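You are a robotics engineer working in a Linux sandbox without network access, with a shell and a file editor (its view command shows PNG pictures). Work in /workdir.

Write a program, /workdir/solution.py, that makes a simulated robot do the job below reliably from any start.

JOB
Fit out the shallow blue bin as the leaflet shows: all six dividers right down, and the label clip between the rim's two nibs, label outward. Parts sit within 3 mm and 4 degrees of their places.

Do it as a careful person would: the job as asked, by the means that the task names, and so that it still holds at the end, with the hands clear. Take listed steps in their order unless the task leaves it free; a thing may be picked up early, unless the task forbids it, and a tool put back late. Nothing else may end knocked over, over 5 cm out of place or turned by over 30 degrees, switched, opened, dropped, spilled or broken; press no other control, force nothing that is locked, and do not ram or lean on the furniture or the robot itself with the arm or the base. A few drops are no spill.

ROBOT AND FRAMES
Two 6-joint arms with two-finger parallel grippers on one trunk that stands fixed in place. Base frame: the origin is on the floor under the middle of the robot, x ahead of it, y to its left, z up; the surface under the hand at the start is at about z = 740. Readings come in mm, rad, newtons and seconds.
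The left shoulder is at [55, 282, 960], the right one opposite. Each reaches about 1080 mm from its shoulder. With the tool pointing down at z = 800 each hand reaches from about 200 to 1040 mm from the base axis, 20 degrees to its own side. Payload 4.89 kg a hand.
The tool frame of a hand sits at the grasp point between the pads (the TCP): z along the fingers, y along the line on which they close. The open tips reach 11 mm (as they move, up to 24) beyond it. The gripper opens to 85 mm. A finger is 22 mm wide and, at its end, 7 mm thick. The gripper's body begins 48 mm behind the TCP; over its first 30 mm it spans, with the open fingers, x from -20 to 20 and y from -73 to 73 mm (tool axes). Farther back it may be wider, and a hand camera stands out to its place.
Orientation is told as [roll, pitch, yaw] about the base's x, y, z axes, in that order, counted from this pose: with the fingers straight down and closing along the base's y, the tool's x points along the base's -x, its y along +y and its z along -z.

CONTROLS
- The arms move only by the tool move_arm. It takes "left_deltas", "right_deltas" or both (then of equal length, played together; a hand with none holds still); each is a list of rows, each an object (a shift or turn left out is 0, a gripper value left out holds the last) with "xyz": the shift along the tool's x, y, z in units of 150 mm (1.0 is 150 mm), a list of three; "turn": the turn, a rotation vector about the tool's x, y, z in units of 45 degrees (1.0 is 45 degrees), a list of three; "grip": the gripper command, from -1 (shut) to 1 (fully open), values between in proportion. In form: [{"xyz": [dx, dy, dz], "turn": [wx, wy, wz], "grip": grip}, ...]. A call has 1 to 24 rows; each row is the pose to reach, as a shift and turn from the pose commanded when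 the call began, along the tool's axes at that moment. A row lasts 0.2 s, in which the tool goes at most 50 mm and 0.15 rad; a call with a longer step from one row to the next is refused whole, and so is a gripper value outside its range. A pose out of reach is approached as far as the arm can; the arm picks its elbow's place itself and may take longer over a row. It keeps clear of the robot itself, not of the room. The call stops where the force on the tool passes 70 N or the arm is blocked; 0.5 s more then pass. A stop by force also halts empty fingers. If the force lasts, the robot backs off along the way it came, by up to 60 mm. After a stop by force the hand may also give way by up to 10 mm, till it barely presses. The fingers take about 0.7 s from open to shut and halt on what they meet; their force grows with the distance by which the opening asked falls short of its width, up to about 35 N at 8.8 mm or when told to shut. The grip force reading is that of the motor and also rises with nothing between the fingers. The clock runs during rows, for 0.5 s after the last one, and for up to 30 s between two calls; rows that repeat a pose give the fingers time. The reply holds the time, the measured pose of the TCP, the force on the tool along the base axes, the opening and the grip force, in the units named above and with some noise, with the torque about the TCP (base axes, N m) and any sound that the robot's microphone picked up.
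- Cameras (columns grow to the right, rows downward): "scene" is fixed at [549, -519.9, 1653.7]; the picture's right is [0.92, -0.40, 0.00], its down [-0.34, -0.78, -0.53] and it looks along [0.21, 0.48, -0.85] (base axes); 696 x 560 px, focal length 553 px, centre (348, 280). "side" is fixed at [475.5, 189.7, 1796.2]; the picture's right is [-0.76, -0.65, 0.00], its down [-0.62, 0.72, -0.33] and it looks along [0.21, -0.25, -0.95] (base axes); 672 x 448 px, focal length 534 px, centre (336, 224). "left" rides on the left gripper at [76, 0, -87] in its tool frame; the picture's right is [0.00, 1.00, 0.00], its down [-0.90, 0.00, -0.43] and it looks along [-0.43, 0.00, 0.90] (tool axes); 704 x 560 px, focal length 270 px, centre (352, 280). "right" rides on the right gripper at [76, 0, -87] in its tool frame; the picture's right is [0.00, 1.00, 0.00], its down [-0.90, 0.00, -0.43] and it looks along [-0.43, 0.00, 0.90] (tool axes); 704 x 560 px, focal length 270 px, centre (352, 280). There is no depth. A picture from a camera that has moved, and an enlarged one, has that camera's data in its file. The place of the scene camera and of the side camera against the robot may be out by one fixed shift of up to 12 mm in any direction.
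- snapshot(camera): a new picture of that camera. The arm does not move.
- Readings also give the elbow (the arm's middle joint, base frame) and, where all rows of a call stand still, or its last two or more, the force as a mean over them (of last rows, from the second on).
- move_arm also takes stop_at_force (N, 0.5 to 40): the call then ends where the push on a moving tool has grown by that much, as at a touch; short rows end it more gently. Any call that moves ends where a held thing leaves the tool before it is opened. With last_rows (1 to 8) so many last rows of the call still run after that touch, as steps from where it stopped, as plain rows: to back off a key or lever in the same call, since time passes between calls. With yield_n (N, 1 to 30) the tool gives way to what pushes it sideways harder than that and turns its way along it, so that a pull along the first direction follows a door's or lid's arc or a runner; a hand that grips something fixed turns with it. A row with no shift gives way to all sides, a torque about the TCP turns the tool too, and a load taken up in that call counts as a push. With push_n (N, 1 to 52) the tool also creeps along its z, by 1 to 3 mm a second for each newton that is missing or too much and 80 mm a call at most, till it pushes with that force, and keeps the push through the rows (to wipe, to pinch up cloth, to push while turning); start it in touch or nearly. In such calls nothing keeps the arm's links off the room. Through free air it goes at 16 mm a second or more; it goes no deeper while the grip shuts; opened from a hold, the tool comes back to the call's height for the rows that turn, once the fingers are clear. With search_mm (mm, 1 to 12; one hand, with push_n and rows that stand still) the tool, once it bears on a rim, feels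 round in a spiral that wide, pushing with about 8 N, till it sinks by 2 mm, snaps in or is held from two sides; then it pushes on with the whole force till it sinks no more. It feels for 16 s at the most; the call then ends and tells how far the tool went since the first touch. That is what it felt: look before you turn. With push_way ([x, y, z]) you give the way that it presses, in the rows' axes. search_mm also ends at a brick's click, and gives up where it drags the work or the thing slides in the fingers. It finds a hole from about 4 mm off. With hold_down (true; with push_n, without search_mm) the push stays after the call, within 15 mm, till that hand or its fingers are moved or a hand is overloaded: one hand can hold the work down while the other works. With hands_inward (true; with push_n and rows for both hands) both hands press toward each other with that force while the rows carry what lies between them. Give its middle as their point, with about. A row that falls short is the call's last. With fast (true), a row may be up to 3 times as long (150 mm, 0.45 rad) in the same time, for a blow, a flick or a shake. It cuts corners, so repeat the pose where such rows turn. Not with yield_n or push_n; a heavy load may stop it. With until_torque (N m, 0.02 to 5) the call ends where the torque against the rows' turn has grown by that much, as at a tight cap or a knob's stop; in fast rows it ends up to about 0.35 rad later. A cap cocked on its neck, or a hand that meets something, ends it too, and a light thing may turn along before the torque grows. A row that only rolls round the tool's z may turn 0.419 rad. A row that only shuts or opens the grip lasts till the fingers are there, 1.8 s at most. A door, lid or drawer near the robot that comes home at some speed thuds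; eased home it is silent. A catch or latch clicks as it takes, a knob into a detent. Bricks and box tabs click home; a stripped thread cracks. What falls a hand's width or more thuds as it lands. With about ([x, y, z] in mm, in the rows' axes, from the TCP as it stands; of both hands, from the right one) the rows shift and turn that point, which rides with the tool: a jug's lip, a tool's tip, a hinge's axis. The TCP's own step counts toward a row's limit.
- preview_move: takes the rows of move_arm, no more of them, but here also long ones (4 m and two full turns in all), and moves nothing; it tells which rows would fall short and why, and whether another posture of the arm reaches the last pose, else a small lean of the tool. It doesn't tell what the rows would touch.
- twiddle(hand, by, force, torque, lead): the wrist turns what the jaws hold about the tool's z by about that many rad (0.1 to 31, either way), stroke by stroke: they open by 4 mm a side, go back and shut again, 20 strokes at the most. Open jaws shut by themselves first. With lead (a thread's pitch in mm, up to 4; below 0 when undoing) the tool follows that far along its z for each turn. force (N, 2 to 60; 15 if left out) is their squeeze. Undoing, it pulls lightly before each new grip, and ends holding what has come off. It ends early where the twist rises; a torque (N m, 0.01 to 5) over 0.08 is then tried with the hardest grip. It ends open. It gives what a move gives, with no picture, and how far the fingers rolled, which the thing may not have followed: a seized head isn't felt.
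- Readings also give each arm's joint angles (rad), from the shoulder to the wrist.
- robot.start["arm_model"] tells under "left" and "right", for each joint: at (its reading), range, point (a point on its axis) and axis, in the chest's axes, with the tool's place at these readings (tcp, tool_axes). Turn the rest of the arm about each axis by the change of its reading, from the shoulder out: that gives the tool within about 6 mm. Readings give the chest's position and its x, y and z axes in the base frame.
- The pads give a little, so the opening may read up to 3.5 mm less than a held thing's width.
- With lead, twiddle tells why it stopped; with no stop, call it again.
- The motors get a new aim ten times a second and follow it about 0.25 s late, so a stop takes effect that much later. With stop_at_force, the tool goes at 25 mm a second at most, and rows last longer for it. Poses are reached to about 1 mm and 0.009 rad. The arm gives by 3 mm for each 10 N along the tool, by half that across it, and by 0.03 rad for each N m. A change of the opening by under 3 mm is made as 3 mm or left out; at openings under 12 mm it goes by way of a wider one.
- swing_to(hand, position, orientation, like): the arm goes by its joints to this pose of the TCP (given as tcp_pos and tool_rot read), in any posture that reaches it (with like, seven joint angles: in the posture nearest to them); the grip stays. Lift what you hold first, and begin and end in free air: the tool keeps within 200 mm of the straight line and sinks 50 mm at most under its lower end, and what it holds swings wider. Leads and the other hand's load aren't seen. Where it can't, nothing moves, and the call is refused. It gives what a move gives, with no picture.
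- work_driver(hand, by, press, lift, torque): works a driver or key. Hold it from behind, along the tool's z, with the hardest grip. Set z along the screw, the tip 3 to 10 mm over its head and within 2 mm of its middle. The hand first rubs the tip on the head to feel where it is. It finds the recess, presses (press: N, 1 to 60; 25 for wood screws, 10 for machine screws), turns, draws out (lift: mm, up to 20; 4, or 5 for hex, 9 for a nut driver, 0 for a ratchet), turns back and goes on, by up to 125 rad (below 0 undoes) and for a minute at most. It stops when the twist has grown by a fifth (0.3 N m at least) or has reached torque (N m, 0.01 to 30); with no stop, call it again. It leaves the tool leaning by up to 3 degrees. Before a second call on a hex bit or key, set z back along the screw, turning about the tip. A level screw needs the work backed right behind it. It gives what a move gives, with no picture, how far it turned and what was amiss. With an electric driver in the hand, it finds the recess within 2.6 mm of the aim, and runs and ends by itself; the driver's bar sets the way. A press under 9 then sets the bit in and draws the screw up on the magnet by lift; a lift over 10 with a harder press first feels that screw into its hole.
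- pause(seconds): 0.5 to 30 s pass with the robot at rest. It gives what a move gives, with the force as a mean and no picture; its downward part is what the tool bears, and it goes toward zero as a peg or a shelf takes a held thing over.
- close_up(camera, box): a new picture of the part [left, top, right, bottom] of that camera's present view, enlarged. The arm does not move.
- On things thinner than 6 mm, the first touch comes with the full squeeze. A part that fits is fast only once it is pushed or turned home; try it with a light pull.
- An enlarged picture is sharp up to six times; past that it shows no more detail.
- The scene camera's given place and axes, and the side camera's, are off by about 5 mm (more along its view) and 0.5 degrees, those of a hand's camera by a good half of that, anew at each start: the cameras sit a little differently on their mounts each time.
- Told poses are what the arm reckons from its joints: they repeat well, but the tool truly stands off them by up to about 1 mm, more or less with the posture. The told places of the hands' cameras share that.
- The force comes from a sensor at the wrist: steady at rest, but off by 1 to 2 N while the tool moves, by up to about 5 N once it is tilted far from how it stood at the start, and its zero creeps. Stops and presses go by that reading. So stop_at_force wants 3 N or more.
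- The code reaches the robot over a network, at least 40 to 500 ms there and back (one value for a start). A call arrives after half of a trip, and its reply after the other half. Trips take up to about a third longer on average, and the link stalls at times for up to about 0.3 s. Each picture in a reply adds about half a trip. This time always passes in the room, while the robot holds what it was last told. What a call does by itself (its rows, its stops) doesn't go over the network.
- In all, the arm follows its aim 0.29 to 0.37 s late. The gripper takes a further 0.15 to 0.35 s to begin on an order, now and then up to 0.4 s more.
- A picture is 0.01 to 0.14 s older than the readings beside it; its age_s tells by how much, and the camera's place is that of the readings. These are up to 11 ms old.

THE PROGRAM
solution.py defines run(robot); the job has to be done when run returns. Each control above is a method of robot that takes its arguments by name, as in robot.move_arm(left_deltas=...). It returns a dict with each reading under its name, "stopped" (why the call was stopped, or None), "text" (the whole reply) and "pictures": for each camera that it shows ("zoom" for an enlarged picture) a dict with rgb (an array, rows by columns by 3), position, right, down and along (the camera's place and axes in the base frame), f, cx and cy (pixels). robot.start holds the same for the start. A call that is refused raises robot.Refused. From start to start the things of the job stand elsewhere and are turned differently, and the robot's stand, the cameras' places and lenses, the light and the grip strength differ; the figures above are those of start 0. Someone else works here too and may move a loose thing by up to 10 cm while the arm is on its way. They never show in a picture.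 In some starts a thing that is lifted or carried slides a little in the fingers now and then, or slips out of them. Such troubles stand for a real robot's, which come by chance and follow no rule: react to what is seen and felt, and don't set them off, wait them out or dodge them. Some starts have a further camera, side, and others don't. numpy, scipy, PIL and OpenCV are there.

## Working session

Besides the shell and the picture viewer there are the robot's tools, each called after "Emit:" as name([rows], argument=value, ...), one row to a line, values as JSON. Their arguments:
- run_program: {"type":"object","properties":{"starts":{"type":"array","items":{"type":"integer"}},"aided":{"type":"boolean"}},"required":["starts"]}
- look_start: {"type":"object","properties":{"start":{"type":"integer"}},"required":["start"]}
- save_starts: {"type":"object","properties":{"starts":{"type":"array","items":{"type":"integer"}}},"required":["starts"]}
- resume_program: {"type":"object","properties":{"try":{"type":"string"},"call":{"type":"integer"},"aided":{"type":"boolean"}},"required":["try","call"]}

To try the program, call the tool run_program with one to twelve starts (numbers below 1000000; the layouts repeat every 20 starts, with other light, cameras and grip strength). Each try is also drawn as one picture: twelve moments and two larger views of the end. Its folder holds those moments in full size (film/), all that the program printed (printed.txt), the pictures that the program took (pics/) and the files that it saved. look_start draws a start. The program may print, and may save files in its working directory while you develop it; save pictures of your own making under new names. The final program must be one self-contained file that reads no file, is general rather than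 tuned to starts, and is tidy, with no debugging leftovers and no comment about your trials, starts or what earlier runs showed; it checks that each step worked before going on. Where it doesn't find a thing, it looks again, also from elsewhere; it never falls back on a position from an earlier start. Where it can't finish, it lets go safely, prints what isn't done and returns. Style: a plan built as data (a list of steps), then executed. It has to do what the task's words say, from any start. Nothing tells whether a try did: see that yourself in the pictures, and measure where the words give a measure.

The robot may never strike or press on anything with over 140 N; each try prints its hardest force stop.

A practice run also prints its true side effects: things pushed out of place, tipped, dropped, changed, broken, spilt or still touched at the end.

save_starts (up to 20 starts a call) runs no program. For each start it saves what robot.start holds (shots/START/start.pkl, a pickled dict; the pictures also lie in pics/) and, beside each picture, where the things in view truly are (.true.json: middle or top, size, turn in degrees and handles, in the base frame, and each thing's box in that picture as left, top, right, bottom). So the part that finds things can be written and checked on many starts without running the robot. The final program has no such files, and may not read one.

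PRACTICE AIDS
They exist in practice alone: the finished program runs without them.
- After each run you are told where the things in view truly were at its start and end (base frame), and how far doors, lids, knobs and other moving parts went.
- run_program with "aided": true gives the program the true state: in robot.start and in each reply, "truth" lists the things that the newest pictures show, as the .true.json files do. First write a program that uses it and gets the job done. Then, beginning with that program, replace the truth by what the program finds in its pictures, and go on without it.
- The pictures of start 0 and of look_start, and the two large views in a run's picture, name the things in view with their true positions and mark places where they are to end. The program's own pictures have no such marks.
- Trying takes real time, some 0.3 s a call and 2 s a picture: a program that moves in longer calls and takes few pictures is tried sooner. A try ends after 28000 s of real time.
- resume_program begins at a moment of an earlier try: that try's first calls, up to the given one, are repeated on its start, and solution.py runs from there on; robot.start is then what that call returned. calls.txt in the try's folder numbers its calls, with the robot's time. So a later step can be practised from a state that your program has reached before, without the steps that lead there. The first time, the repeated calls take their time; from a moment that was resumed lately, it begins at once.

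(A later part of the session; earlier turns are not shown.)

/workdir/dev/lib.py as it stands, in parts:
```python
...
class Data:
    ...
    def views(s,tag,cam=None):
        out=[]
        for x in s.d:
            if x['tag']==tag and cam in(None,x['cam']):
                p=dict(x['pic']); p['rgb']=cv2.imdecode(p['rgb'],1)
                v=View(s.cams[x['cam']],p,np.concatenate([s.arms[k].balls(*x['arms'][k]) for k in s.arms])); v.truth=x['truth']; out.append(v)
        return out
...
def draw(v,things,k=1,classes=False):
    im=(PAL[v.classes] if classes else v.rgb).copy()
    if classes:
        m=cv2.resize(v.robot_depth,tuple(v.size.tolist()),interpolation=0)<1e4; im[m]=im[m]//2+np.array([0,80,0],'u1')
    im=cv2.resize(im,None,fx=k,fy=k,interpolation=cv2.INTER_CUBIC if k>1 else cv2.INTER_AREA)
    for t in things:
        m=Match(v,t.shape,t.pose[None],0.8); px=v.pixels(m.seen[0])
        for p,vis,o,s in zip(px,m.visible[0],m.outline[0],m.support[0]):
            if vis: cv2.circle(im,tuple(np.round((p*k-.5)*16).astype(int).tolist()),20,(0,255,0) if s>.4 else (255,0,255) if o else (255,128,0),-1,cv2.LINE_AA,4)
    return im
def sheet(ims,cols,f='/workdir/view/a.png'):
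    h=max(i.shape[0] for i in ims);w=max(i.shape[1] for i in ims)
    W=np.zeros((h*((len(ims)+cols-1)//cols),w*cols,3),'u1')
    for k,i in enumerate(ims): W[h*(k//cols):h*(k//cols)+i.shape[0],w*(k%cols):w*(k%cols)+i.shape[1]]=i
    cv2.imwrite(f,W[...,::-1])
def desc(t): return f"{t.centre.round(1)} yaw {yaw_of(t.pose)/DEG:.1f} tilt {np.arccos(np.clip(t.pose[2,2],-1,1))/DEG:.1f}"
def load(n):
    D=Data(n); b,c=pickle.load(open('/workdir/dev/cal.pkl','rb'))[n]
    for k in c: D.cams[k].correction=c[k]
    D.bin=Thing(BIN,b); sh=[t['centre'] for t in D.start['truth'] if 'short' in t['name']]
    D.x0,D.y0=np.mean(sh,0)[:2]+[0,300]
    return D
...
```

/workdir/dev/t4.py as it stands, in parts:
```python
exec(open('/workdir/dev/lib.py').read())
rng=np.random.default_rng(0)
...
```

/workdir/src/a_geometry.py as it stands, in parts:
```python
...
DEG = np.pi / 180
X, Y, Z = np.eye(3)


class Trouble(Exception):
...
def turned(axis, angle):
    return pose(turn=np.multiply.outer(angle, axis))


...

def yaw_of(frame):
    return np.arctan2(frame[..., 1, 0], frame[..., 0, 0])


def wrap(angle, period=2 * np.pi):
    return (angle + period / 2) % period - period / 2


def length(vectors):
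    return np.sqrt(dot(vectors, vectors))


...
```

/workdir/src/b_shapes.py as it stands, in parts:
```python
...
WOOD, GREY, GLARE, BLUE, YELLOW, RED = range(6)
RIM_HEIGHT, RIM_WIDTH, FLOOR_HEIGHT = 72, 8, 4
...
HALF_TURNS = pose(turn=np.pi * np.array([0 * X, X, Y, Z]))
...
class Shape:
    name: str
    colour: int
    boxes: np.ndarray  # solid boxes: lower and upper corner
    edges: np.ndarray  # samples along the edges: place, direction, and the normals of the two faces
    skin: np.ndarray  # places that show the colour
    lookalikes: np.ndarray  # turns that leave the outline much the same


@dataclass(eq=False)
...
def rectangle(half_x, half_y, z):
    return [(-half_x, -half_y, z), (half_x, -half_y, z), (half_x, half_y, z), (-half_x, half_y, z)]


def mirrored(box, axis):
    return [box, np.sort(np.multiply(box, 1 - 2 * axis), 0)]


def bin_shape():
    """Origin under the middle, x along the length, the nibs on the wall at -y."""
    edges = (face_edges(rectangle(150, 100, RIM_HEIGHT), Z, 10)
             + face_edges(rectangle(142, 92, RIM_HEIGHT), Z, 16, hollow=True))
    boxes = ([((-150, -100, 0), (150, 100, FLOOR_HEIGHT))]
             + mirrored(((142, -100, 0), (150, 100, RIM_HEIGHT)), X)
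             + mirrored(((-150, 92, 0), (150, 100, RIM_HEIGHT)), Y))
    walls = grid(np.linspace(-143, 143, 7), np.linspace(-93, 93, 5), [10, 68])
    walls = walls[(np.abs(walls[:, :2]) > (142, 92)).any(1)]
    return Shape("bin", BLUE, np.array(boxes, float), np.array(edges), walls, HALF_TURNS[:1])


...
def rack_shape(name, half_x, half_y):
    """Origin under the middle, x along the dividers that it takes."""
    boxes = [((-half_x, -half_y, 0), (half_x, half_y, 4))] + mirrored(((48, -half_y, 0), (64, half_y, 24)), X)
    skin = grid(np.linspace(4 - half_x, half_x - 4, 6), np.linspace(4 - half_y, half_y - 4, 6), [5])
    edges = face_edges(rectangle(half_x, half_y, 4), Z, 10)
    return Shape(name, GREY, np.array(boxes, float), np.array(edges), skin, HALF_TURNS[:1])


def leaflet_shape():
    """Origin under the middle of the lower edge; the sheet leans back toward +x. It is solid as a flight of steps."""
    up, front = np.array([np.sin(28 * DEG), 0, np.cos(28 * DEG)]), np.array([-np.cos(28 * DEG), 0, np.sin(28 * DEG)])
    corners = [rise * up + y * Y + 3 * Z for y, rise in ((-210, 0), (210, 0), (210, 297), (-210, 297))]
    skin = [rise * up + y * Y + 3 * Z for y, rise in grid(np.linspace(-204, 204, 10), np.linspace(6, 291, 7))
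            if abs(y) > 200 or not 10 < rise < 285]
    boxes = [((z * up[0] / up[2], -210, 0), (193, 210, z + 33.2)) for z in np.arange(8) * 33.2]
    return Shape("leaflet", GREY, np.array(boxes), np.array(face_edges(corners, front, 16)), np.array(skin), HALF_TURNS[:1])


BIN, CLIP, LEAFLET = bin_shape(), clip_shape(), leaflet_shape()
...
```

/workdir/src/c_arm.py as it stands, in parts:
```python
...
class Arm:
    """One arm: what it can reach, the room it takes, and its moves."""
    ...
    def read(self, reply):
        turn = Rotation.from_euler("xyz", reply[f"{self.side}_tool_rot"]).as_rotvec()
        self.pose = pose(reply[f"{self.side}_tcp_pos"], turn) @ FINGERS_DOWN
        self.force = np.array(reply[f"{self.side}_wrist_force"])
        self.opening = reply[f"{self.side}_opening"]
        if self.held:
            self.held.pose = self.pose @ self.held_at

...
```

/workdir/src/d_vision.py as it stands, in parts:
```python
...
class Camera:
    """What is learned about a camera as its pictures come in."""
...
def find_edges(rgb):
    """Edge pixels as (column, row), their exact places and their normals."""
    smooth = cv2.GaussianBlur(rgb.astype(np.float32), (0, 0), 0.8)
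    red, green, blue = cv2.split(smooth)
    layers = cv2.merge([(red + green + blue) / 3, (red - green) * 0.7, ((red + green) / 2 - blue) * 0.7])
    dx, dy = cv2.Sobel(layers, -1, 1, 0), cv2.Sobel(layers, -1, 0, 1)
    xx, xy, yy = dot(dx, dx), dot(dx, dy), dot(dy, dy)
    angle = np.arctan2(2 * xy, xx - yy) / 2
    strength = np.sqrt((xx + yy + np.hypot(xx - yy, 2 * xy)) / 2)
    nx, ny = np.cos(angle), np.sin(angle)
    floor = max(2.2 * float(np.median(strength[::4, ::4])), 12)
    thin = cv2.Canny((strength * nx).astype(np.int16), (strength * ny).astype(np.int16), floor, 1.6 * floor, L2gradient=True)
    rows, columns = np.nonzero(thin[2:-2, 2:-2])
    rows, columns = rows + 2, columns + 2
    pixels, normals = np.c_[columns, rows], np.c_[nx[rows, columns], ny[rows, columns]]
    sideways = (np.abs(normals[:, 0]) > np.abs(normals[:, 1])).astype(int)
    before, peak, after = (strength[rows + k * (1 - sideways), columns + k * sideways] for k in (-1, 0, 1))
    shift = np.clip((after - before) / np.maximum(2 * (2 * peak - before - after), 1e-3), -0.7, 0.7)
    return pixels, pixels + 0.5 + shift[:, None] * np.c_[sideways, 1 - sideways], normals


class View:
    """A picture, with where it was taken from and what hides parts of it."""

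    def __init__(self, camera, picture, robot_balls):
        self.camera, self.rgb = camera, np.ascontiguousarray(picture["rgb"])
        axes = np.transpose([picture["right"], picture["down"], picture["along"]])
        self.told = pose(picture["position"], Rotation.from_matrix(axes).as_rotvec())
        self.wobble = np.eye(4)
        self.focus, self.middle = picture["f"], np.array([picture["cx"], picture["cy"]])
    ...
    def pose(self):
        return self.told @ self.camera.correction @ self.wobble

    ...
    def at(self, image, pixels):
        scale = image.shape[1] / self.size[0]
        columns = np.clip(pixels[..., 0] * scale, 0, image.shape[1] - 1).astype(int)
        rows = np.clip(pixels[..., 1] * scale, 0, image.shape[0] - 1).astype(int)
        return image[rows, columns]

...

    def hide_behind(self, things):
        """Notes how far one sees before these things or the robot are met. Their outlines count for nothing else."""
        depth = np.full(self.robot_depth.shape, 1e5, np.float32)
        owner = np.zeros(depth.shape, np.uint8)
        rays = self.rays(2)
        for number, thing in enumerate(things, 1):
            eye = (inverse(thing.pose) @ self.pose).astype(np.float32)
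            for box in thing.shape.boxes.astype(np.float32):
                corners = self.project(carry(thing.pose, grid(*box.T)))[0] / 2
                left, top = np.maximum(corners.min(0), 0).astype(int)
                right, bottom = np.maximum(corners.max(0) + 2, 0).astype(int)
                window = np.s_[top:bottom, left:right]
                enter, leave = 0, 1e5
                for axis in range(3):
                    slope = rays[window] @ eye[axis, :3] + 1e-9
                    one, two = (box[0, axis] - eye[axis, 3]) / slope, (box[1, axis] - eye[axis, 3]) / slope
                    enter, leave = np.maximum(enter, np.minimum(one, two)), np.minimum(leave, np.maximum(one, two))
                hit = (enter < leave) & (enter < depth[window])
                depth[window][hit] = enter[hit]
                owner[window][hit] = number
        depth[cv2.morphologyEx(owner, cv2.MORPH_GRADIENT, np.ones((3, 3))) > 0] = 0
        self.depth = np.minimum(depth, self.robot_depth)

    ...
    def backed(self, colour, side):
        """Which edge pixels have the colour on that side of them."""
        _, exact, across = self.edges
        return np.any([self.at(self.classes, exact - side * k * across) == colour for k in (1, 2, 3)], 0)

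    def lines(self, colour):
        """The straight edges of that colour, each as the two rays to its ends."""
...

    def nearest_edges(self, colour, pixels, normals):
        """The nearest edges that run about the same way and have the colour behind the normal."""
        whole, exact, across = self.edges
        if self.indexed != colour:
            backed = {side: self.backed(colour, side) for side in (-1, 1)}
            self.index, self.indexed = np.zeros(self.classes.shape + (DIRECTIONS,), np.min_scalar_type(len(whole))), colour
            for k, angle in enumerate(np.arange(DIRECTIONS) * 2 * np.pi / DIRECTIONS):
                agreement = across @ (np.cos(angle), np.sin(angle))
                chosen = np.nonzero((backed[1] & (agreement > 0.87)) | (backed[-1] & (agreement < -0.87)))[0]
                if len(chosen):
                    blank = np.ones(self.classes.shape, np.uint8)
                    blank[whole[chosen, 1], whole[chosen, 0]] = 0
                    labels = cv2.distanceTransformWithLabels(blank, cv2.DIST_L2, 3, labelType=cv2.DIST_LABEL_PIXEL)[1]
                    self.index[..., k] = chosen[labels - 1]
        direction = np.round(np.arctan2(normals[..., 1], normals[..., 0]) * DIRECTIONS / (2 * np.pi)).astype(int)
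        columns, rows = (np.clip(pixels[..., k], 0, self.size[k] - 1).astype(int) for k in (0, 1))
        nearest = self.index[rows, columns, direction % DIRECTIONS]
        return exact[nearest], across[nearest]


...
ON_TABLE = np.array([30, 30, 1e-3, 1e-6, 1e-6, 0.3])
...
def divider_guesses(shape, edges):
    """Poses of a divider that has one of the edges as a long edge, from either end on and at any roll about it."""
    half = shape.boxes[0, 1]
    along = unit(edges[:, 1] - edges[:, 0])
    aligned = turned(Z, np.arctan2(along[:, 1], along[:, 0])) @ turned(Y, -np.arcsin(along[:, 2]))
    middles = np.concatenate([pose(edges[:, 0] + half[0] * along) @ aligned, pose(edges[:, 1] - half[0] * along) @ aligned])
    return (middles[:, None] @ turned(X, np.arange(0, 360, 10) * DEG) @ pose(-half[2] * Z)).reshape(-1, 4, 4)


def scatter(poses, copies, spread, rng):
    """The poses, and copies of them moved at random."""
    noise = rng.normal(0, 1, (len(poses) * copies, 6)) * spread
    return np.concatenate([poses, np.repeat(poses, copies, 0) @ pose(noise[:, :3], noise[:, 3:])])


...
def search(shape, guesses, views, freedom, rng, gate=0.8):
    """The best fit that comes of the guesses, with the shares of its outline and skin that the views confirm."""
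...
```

View /workdir/view/a.png

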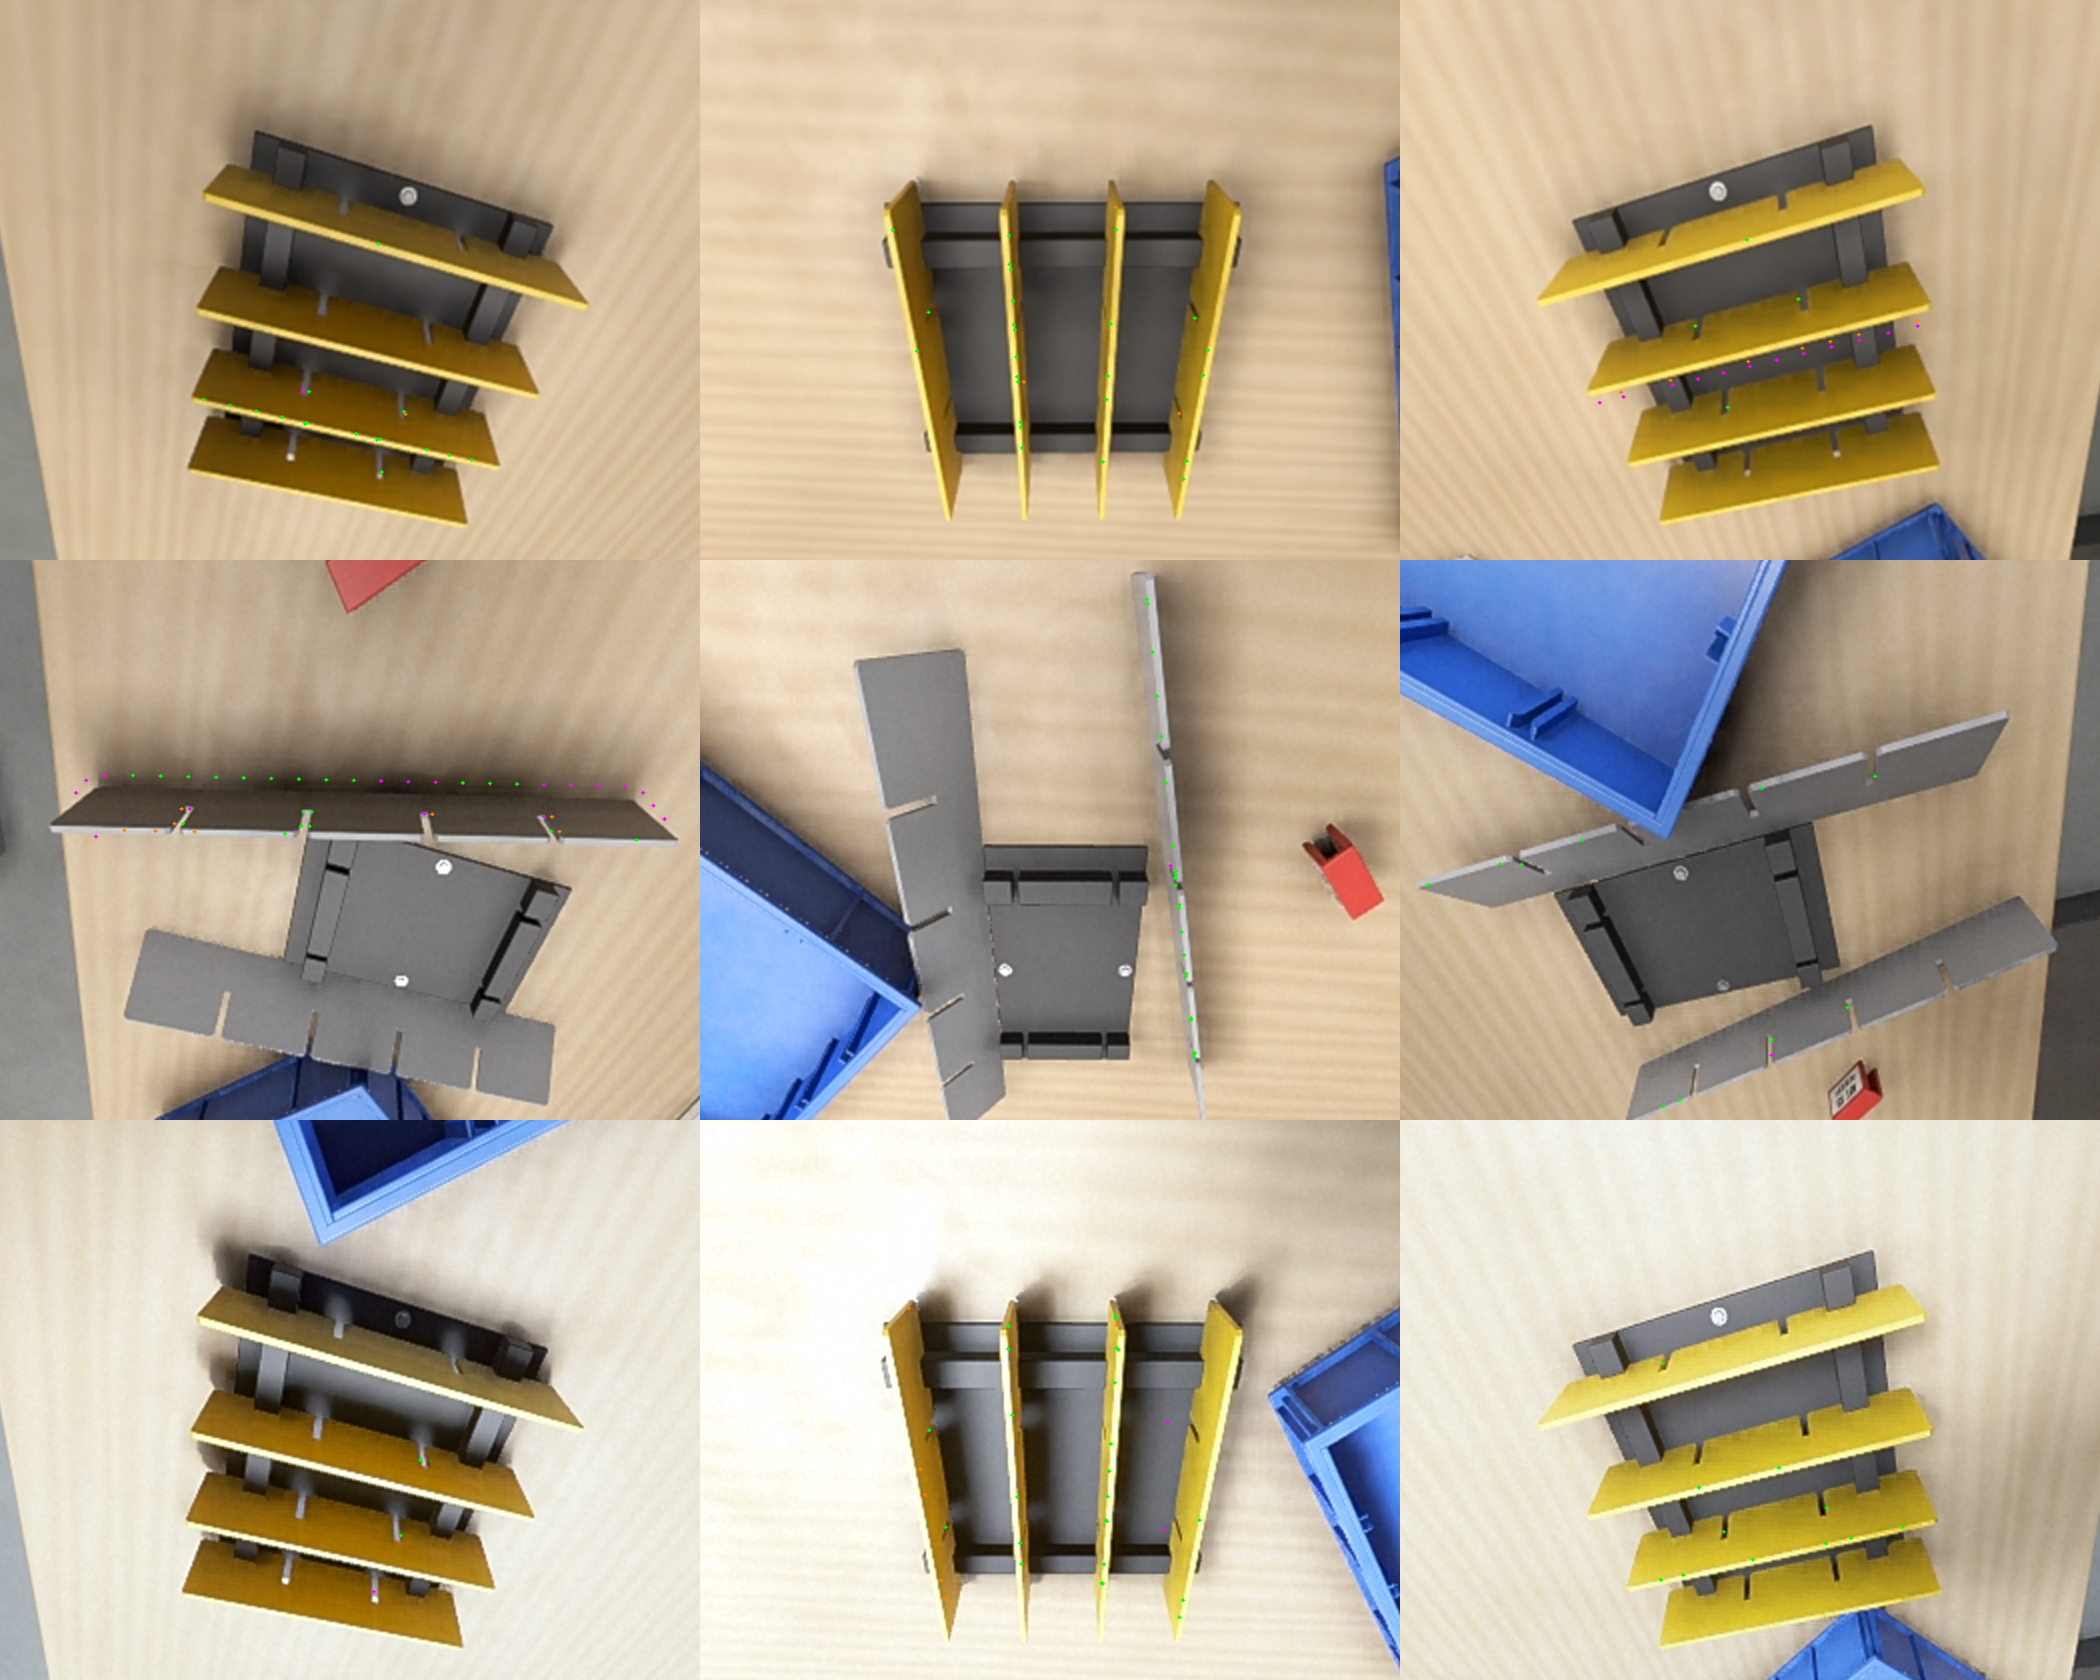

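```bash
cd /workdir && python - <<'E'
s=open('src/d_vision.py').read()
a=s.index('    rows, columns = np.nonzero(thin'); b=s.index('class View')
s=s[:a]+'''    rows, columns = np.add(np.nonzero(thin[3:-3, 3:-3]), 3)
    pixels, normals = np.c_[columns, rows], np.c_[nx[rows, columns], ny[rows, columns]]
    sideways = (np.abs(normals[:, 0]) > np.abs(normals[:, 1])).astype(int)
    profile = np.array([strength[rows + k * (1 - sideways), columns + k * sideways] for k in range(-3, 4)])
    before, peak, after = profile[2:5]
    shift = np.clip((after - before) / np.maximum(2 * (2 * peak - before - after), 1e-3), -0.7, 0.7)
    exact = pixels + 0.5 + shift[:, None] * np.c_[sideways, 1 - sideways]
    sharp = profile.min(0) < 0.55 * peak
    return pixels[sharp], exact[sharp], normals[sharp]


'''+s[b:]
s=s.replace('''    def hide_behind(self, things):
        """Notes how far one sees before these things or the robot are met. Their outlines count for nothing else."""''','''    def hide_behind(self, things, claimed=None):
        """Notes how far one sees before these things or the robot are met, and blanks the outlines of a colour."""''')
s=s.replace('owner[window][hit] = number','owner[window][hit] = number * (thing.shape.colour == claimed)')
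s=s.replace('''        return np.any([self.at(self.classes, exact - side * k * across) == colour for k in (1, 2, 3)], 0)''','''        beside = np.array([self.at(self.classes, exact - side * k * across) for k in (1, 2, 3)])
        return (np.where(beside == GLARE, GREY, beside) == colour).any(0)''')
s=s.replace('''def scatter(''','''def standing_guesses(shape, views):
    """Poses of a shape that stands on the table and has one of its level sides on an edge in a view."""
    poses = []
    for view in views:
        rays = view.lines(shape.colour)
        for start, end in shape.sides:
            ends = view.on_level(rays, TABLE + start[2])
            share = length(ends[:, 1] - ends[:, 0]) / length(end - start)
            ends = ends[(share > 0.2) & (share < 1.15)]
            ends = np.concatenate([ends, ends[:, ::-1]])
            turn = turned(Z, heading_of(ends[:, 1] - ends[:, 0]) - heading_of(end - start))
            poses += [pose(ends[:, 0]) @ turn @ pose(-start), pose(ends[:, 1]) @ turn @ pose(-end)]
    return np.concatenate(poses)


def scatter(''')
s=s.replace('''    def nearest_edges(''','''    def on_level(self, rays, height):
        eye = self.pose[:3, 3]
        return eye + rays * (height - eye[2]) / np.minimum(rays[..., 2:], -1e-3)

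    def nearest_edges(''')
s=s.replace('turned(Z, np.arctan2(along[:, 1], along[:, 0]))','turned(Z, heading_of(along))')
open('src/d_vision.py','w').write(s)
s=open('src/a_geometry.py').read()
s=s.replace('''def yaw_of(frame):
    return np.arctan2(frame[..., 1, 0], frame[..., 0, 0])''','''def heading_of(vectors):
    return np.arctan2(vectors[..., 1], vectors[..., 0])


def yaw_of(frame):
    return heading_of(frame[..., :3, 0])''').replace('X, Y, Z = np.eye(3)\n','X, Y, Z = np.eye(3)\nTABLE = 740\n')
open('src/a_geometry.py','w').write(s)
s=open('src/b_shapes.py').read()
s=s.replace('''much the same
''','''much the same
    sides: np.ndarray = None  # level edges by which a standing shape is found, as pairs of ends
''').replace('turns that leave','moves that leave')
s=s.replace('walls, HALF_TURNS[:1])','walls, HALF_TURNS[:1], two_sides(150, 100, RIM_HEIGHT))')
s=s.replace('np.array(edges), skin, HALF_TURNS[:1])','np.array(edges), skin, HALF_TURNS[:1], two_sides(half_x, half_y, 4))')
s=s.replace('np.array(skin), HALF_TURNS[:1])','np.array(skin), HALF_TURNS[:1], np.reshape(corners, (2, 2, 3)))')
s=s.replace('''def mirrored(''','''def two_sides(half_x, half_y, z):
    return np.array(rectangle(half_x, half_y, z), float)[[[0, 1], [1, 2]]]


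def mirrored(''')
open('src/b_shapes.py','w').write(s)
s=open('dev/lib.py').read()
s=s.replace("    for t in things:\n        m=","    for t in things:\n        v.hide_behind([u for u in things if u is not t]); m=")
s+='''
class Start:
    def __init__(s,n):
        s.start=pickle.load(open(f'/workdir/shots/{n}/start.pkl','rb')); s.arms={k:Arm(s,k) for k in('left','right')}
        balls=np.concatenate([a.balls(a.pose) for a in s.arms.values()])
        s.views={k:View(Camera(),p,balls) for k,p in s.start['pictures'].items()}
        s.truth=sum((json.load(open(f))['things'] for f in glob.glob(f'/workdir/shots/{n}/pics/*.true.json')),[])
'''
open('dev/lib.py','w').write(s)
E
cat > dev/t6.py <<'E'
exec(open('/workdir/dev/lib.py').read())
rng=np.random.default_rng(0);ims=[];leaf={}
for n in range(40):
    S=Start(n); vs=list(S.views.values()); t0=time.time()
    G=standing_guesses(BIN,vs); b,o,s=search(BIN,G,vs,ON_TABLE,rng,gate=10)
    T=[t for t in S.truth if 'bin' in t['name']][0]
    for v in vs: v.hide_behind([b])
    G2=standing_guesses(LEAFLET,vs); G2=G2[(length(G2[:,:3,3]-b.centre)<600)]; l,o2,s2=search(LEAFLET,G2,vs,ON_TABLE,rng,gate=10)
    print(n,len(G),(b.centre-T['centre'])[:2].round(),round(wrap(yaw_of(b.pose)/DEG-T['yaw'],180)),'%.2f %.2f'%(o,s),'|',len(G2),desc(l)[:-9],'%.2f %.2f'%(o2,s2),round(time.time()-t0,1))
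    leaf[n]=l.pose
    if n in(1,6,12): ims+=[draw(S.views[k],[b,l]) for k in('scene','left','right')]
sheet(ims,3);pickle.dump(leaf,open('dev/leaf.pkl','wb'))
E
python dev/t6.py
```

```text
0 764 [-6. -0.] 0 0.82 0.98 | 1314 [1006.8  -12.   740. ] yaw 15.7 0.94 1.00 0.9
1 748 [-4. -8.] 1 0.81 0.98 | 1139 [1116.1  120.2  740. ] yaw 9.7 0.95 1.00 0.8
2 708 [-2. -4.] 0 0.91 0.95 | 1293 [1125.3   24.8  740. ] yaw 0.4 0.96 1.00 0.8
3 772 [-4.  1.] 0 0.89 1.00 | 1139 [1063.2  -53.   740. ] yaw 17.0 0.94 1.00 0.8
4 568 [-5.  1.] -1 0.83 0.91 | 1322 [1113.7  168.8  740. ] yaw 10.4 0.83 0.97 0.8
5 908 [-1. -1.] 0 0.97 0.99 | 1270 [1083.2   22.8  740. ] yaw 13.9 0.89 1.00 0.9
6 736 [3. 2.] 1 0.85 0.98 | 1121 [1125.8  131.8  740. ] yaw 10.7 0.89 0.98 0.8
7 800 [ 4. -2.] -1 0.75 0.93 | 1297 [927.6  94.2 740. ] yaw -0.6 0.86 0.99 0.9
8 836 [-4. -4.] 0 0.96 0.99 | 1367 [ 861.7 -157.6  740. ] yaw -3.0 0.96 1.00 0.9
9 868 [-2. -4.] 0 0.91 0.99 | 1300 [923.1  85.2 740. ] yaw 4.3 0.90 0.97 0.9
10 760 [-6. -5.] 0 0.93 0.96 | 1361 [1017.1   38.5  740. ] yaw -1.2 0.91 1.00 0.9
11 836 [-10.  -3.] -1 0.76 0.88 | 1296 [1068.2  136.3  740. ] yaw -4.0 0.73 0.95 0.9
12 720 [-6. -7.] 0 0.94 0.97 | 1258 [1102.1  130.5  740. ] yaw -7.7 0.94 1.00 0.9
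13 880 [-8.  0.] 0 0.97 1.00 | 1319 [1064.5 -135.   740. ] yaw 17.0 0.98 1.00 0.9
14 624 [ -6. -10.] 0 0.80 0.93 | 1152 [979.4 -17.3 740. ] yaw 13.2 0.88 0.98 0.9
15 960 [2. 0.] 0 0.95 0.98 | 1094 [885.8 290.6 740. ] yaw -8.5 0.95 1.00 0.9
16 700 [-1. -8.] -2 0.79 0.93 | 1350 [1041.    36.3  740. ] yaw -13.5 0.89 0.97 1.0
17 872 [3. 1.] 0 0.89 1.00 | 1162 [1078.6  144.4  740. ] yaw -17.4 0.95 1.00 0.9
18 736 [-5. -1.] 0 0.89 0.94 | 1259 [ 975.8 -143.9  740. ] yaw -7.8 0.84 0.93 0.8
19 896 [ 3. -8.] 0 0.93 1.00 | 1213 [915.6  76.1 740. ] yaw 3.4 0.95 1.00 0.9
20 764 [-9.  3.] 0 0.84 0.95 | 1253 [1013.5  -16.5  740. ] yaw 15.3 0.90 0.98 0.8
21 792 [2. 4.] 1 0.89 0.96 | 1177 [1123.7  133.4  740. ] yaw 9.9 0.91 0.98 0.9
22 604 [ 2. -7.] 0 0.78 0.93 | 1173 [1131.    22.9  740. ] yaw 0.3 0.94 1.00 0.9
23 872 [ 3. -2.] -1 0.86 0.99 | 1176 [1073.6  -65.2  740. ] yaw 18.0 0.91 0.98 0.9
24 692 [-1. -3.] -2 0.79 0.98 | 1371 [1124.5  167.   740. ] yaw 9.6 0.87 1.00 0.9
25 700 [-6. -4.] 1 0.89 0.96 | 1233 [1083.1   27.1  740. ] yaw 14.3 0.93 1.00 0.8
26 856 [ 3. -6.] 1 0.70 0.95 | 1051 [1132.1  125.2  740. ] yaw 11.0 0.93 1.00 0.9
27 728 [-4.  0.] 0 0.82 0.96 | 1346 [920.2 103.4 740. ] yaw 1.0 0.95 0.98 0.9
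28 728 [3. 1.] 0 0.87 0.90 | 1159 [ 866.8 -153.7  740. ] yaw -2.8 0.98 0.91 0.9
29 824 [7. 1.] 0 0.79 1.00 | 1197 [926.7  93.  740. ] yaw 2.6 0.86 0.97 1.0
30 732 [-6. -0.] 2 0.94 0.98 | 1189 [1013.1   47.7  740. ] yaw -1.0 0.95 0.99 0.9
31 892 [ 1. -2.] 0 0.92 0.99 | 1280 [1074.4  137.2  740. ] yaw -3.5 0.96 1.00 0.9
32 676 [-4. -0.] 0 0.87 0.93 | 1180 [1110.7  135.6  740. ] yaw -7.2 0.91 1.00 0.8
33 936 [-0. -9.] 0 0.95 1.00 | 1160 [1077.5 -146.8  740. ] yaw 16.8 0.97 0.98 0.9
34 984 [ 1. -3.] 0 0.95 0.97 | 1224 [991.9 -11.  740. ] yaw 13.7 0.90 0.97 0.9
35 956 [-3.  0.] 1 0.82 0.95 | 1373 [879.1 292.8 740. ] yaw -10.1 0.92 1.00 0.9
36 784 [-2.  4.] 1 0.90 0.90 | 1301 [1041.9   57.9  740. ] yaw -14.5 0.85 1.00 0.8
37 700 [-0.  1.] 0 0.91 1.00 | 1173 [1080.9  143.4  740. ] yaw -17.8 0.93 1.00 0.9
38 852 [6. 0.] 1 0.88 0.99 | 1265 [ 978.8 -145.6  740. ] yaw -8.2 0.93 1.00 0.9
39 772 [-1.  3.] 0 0.90 0.97 | 925 [914.4  79.2 740. ] yaw 3.4 0.92 1.00 0.8
```

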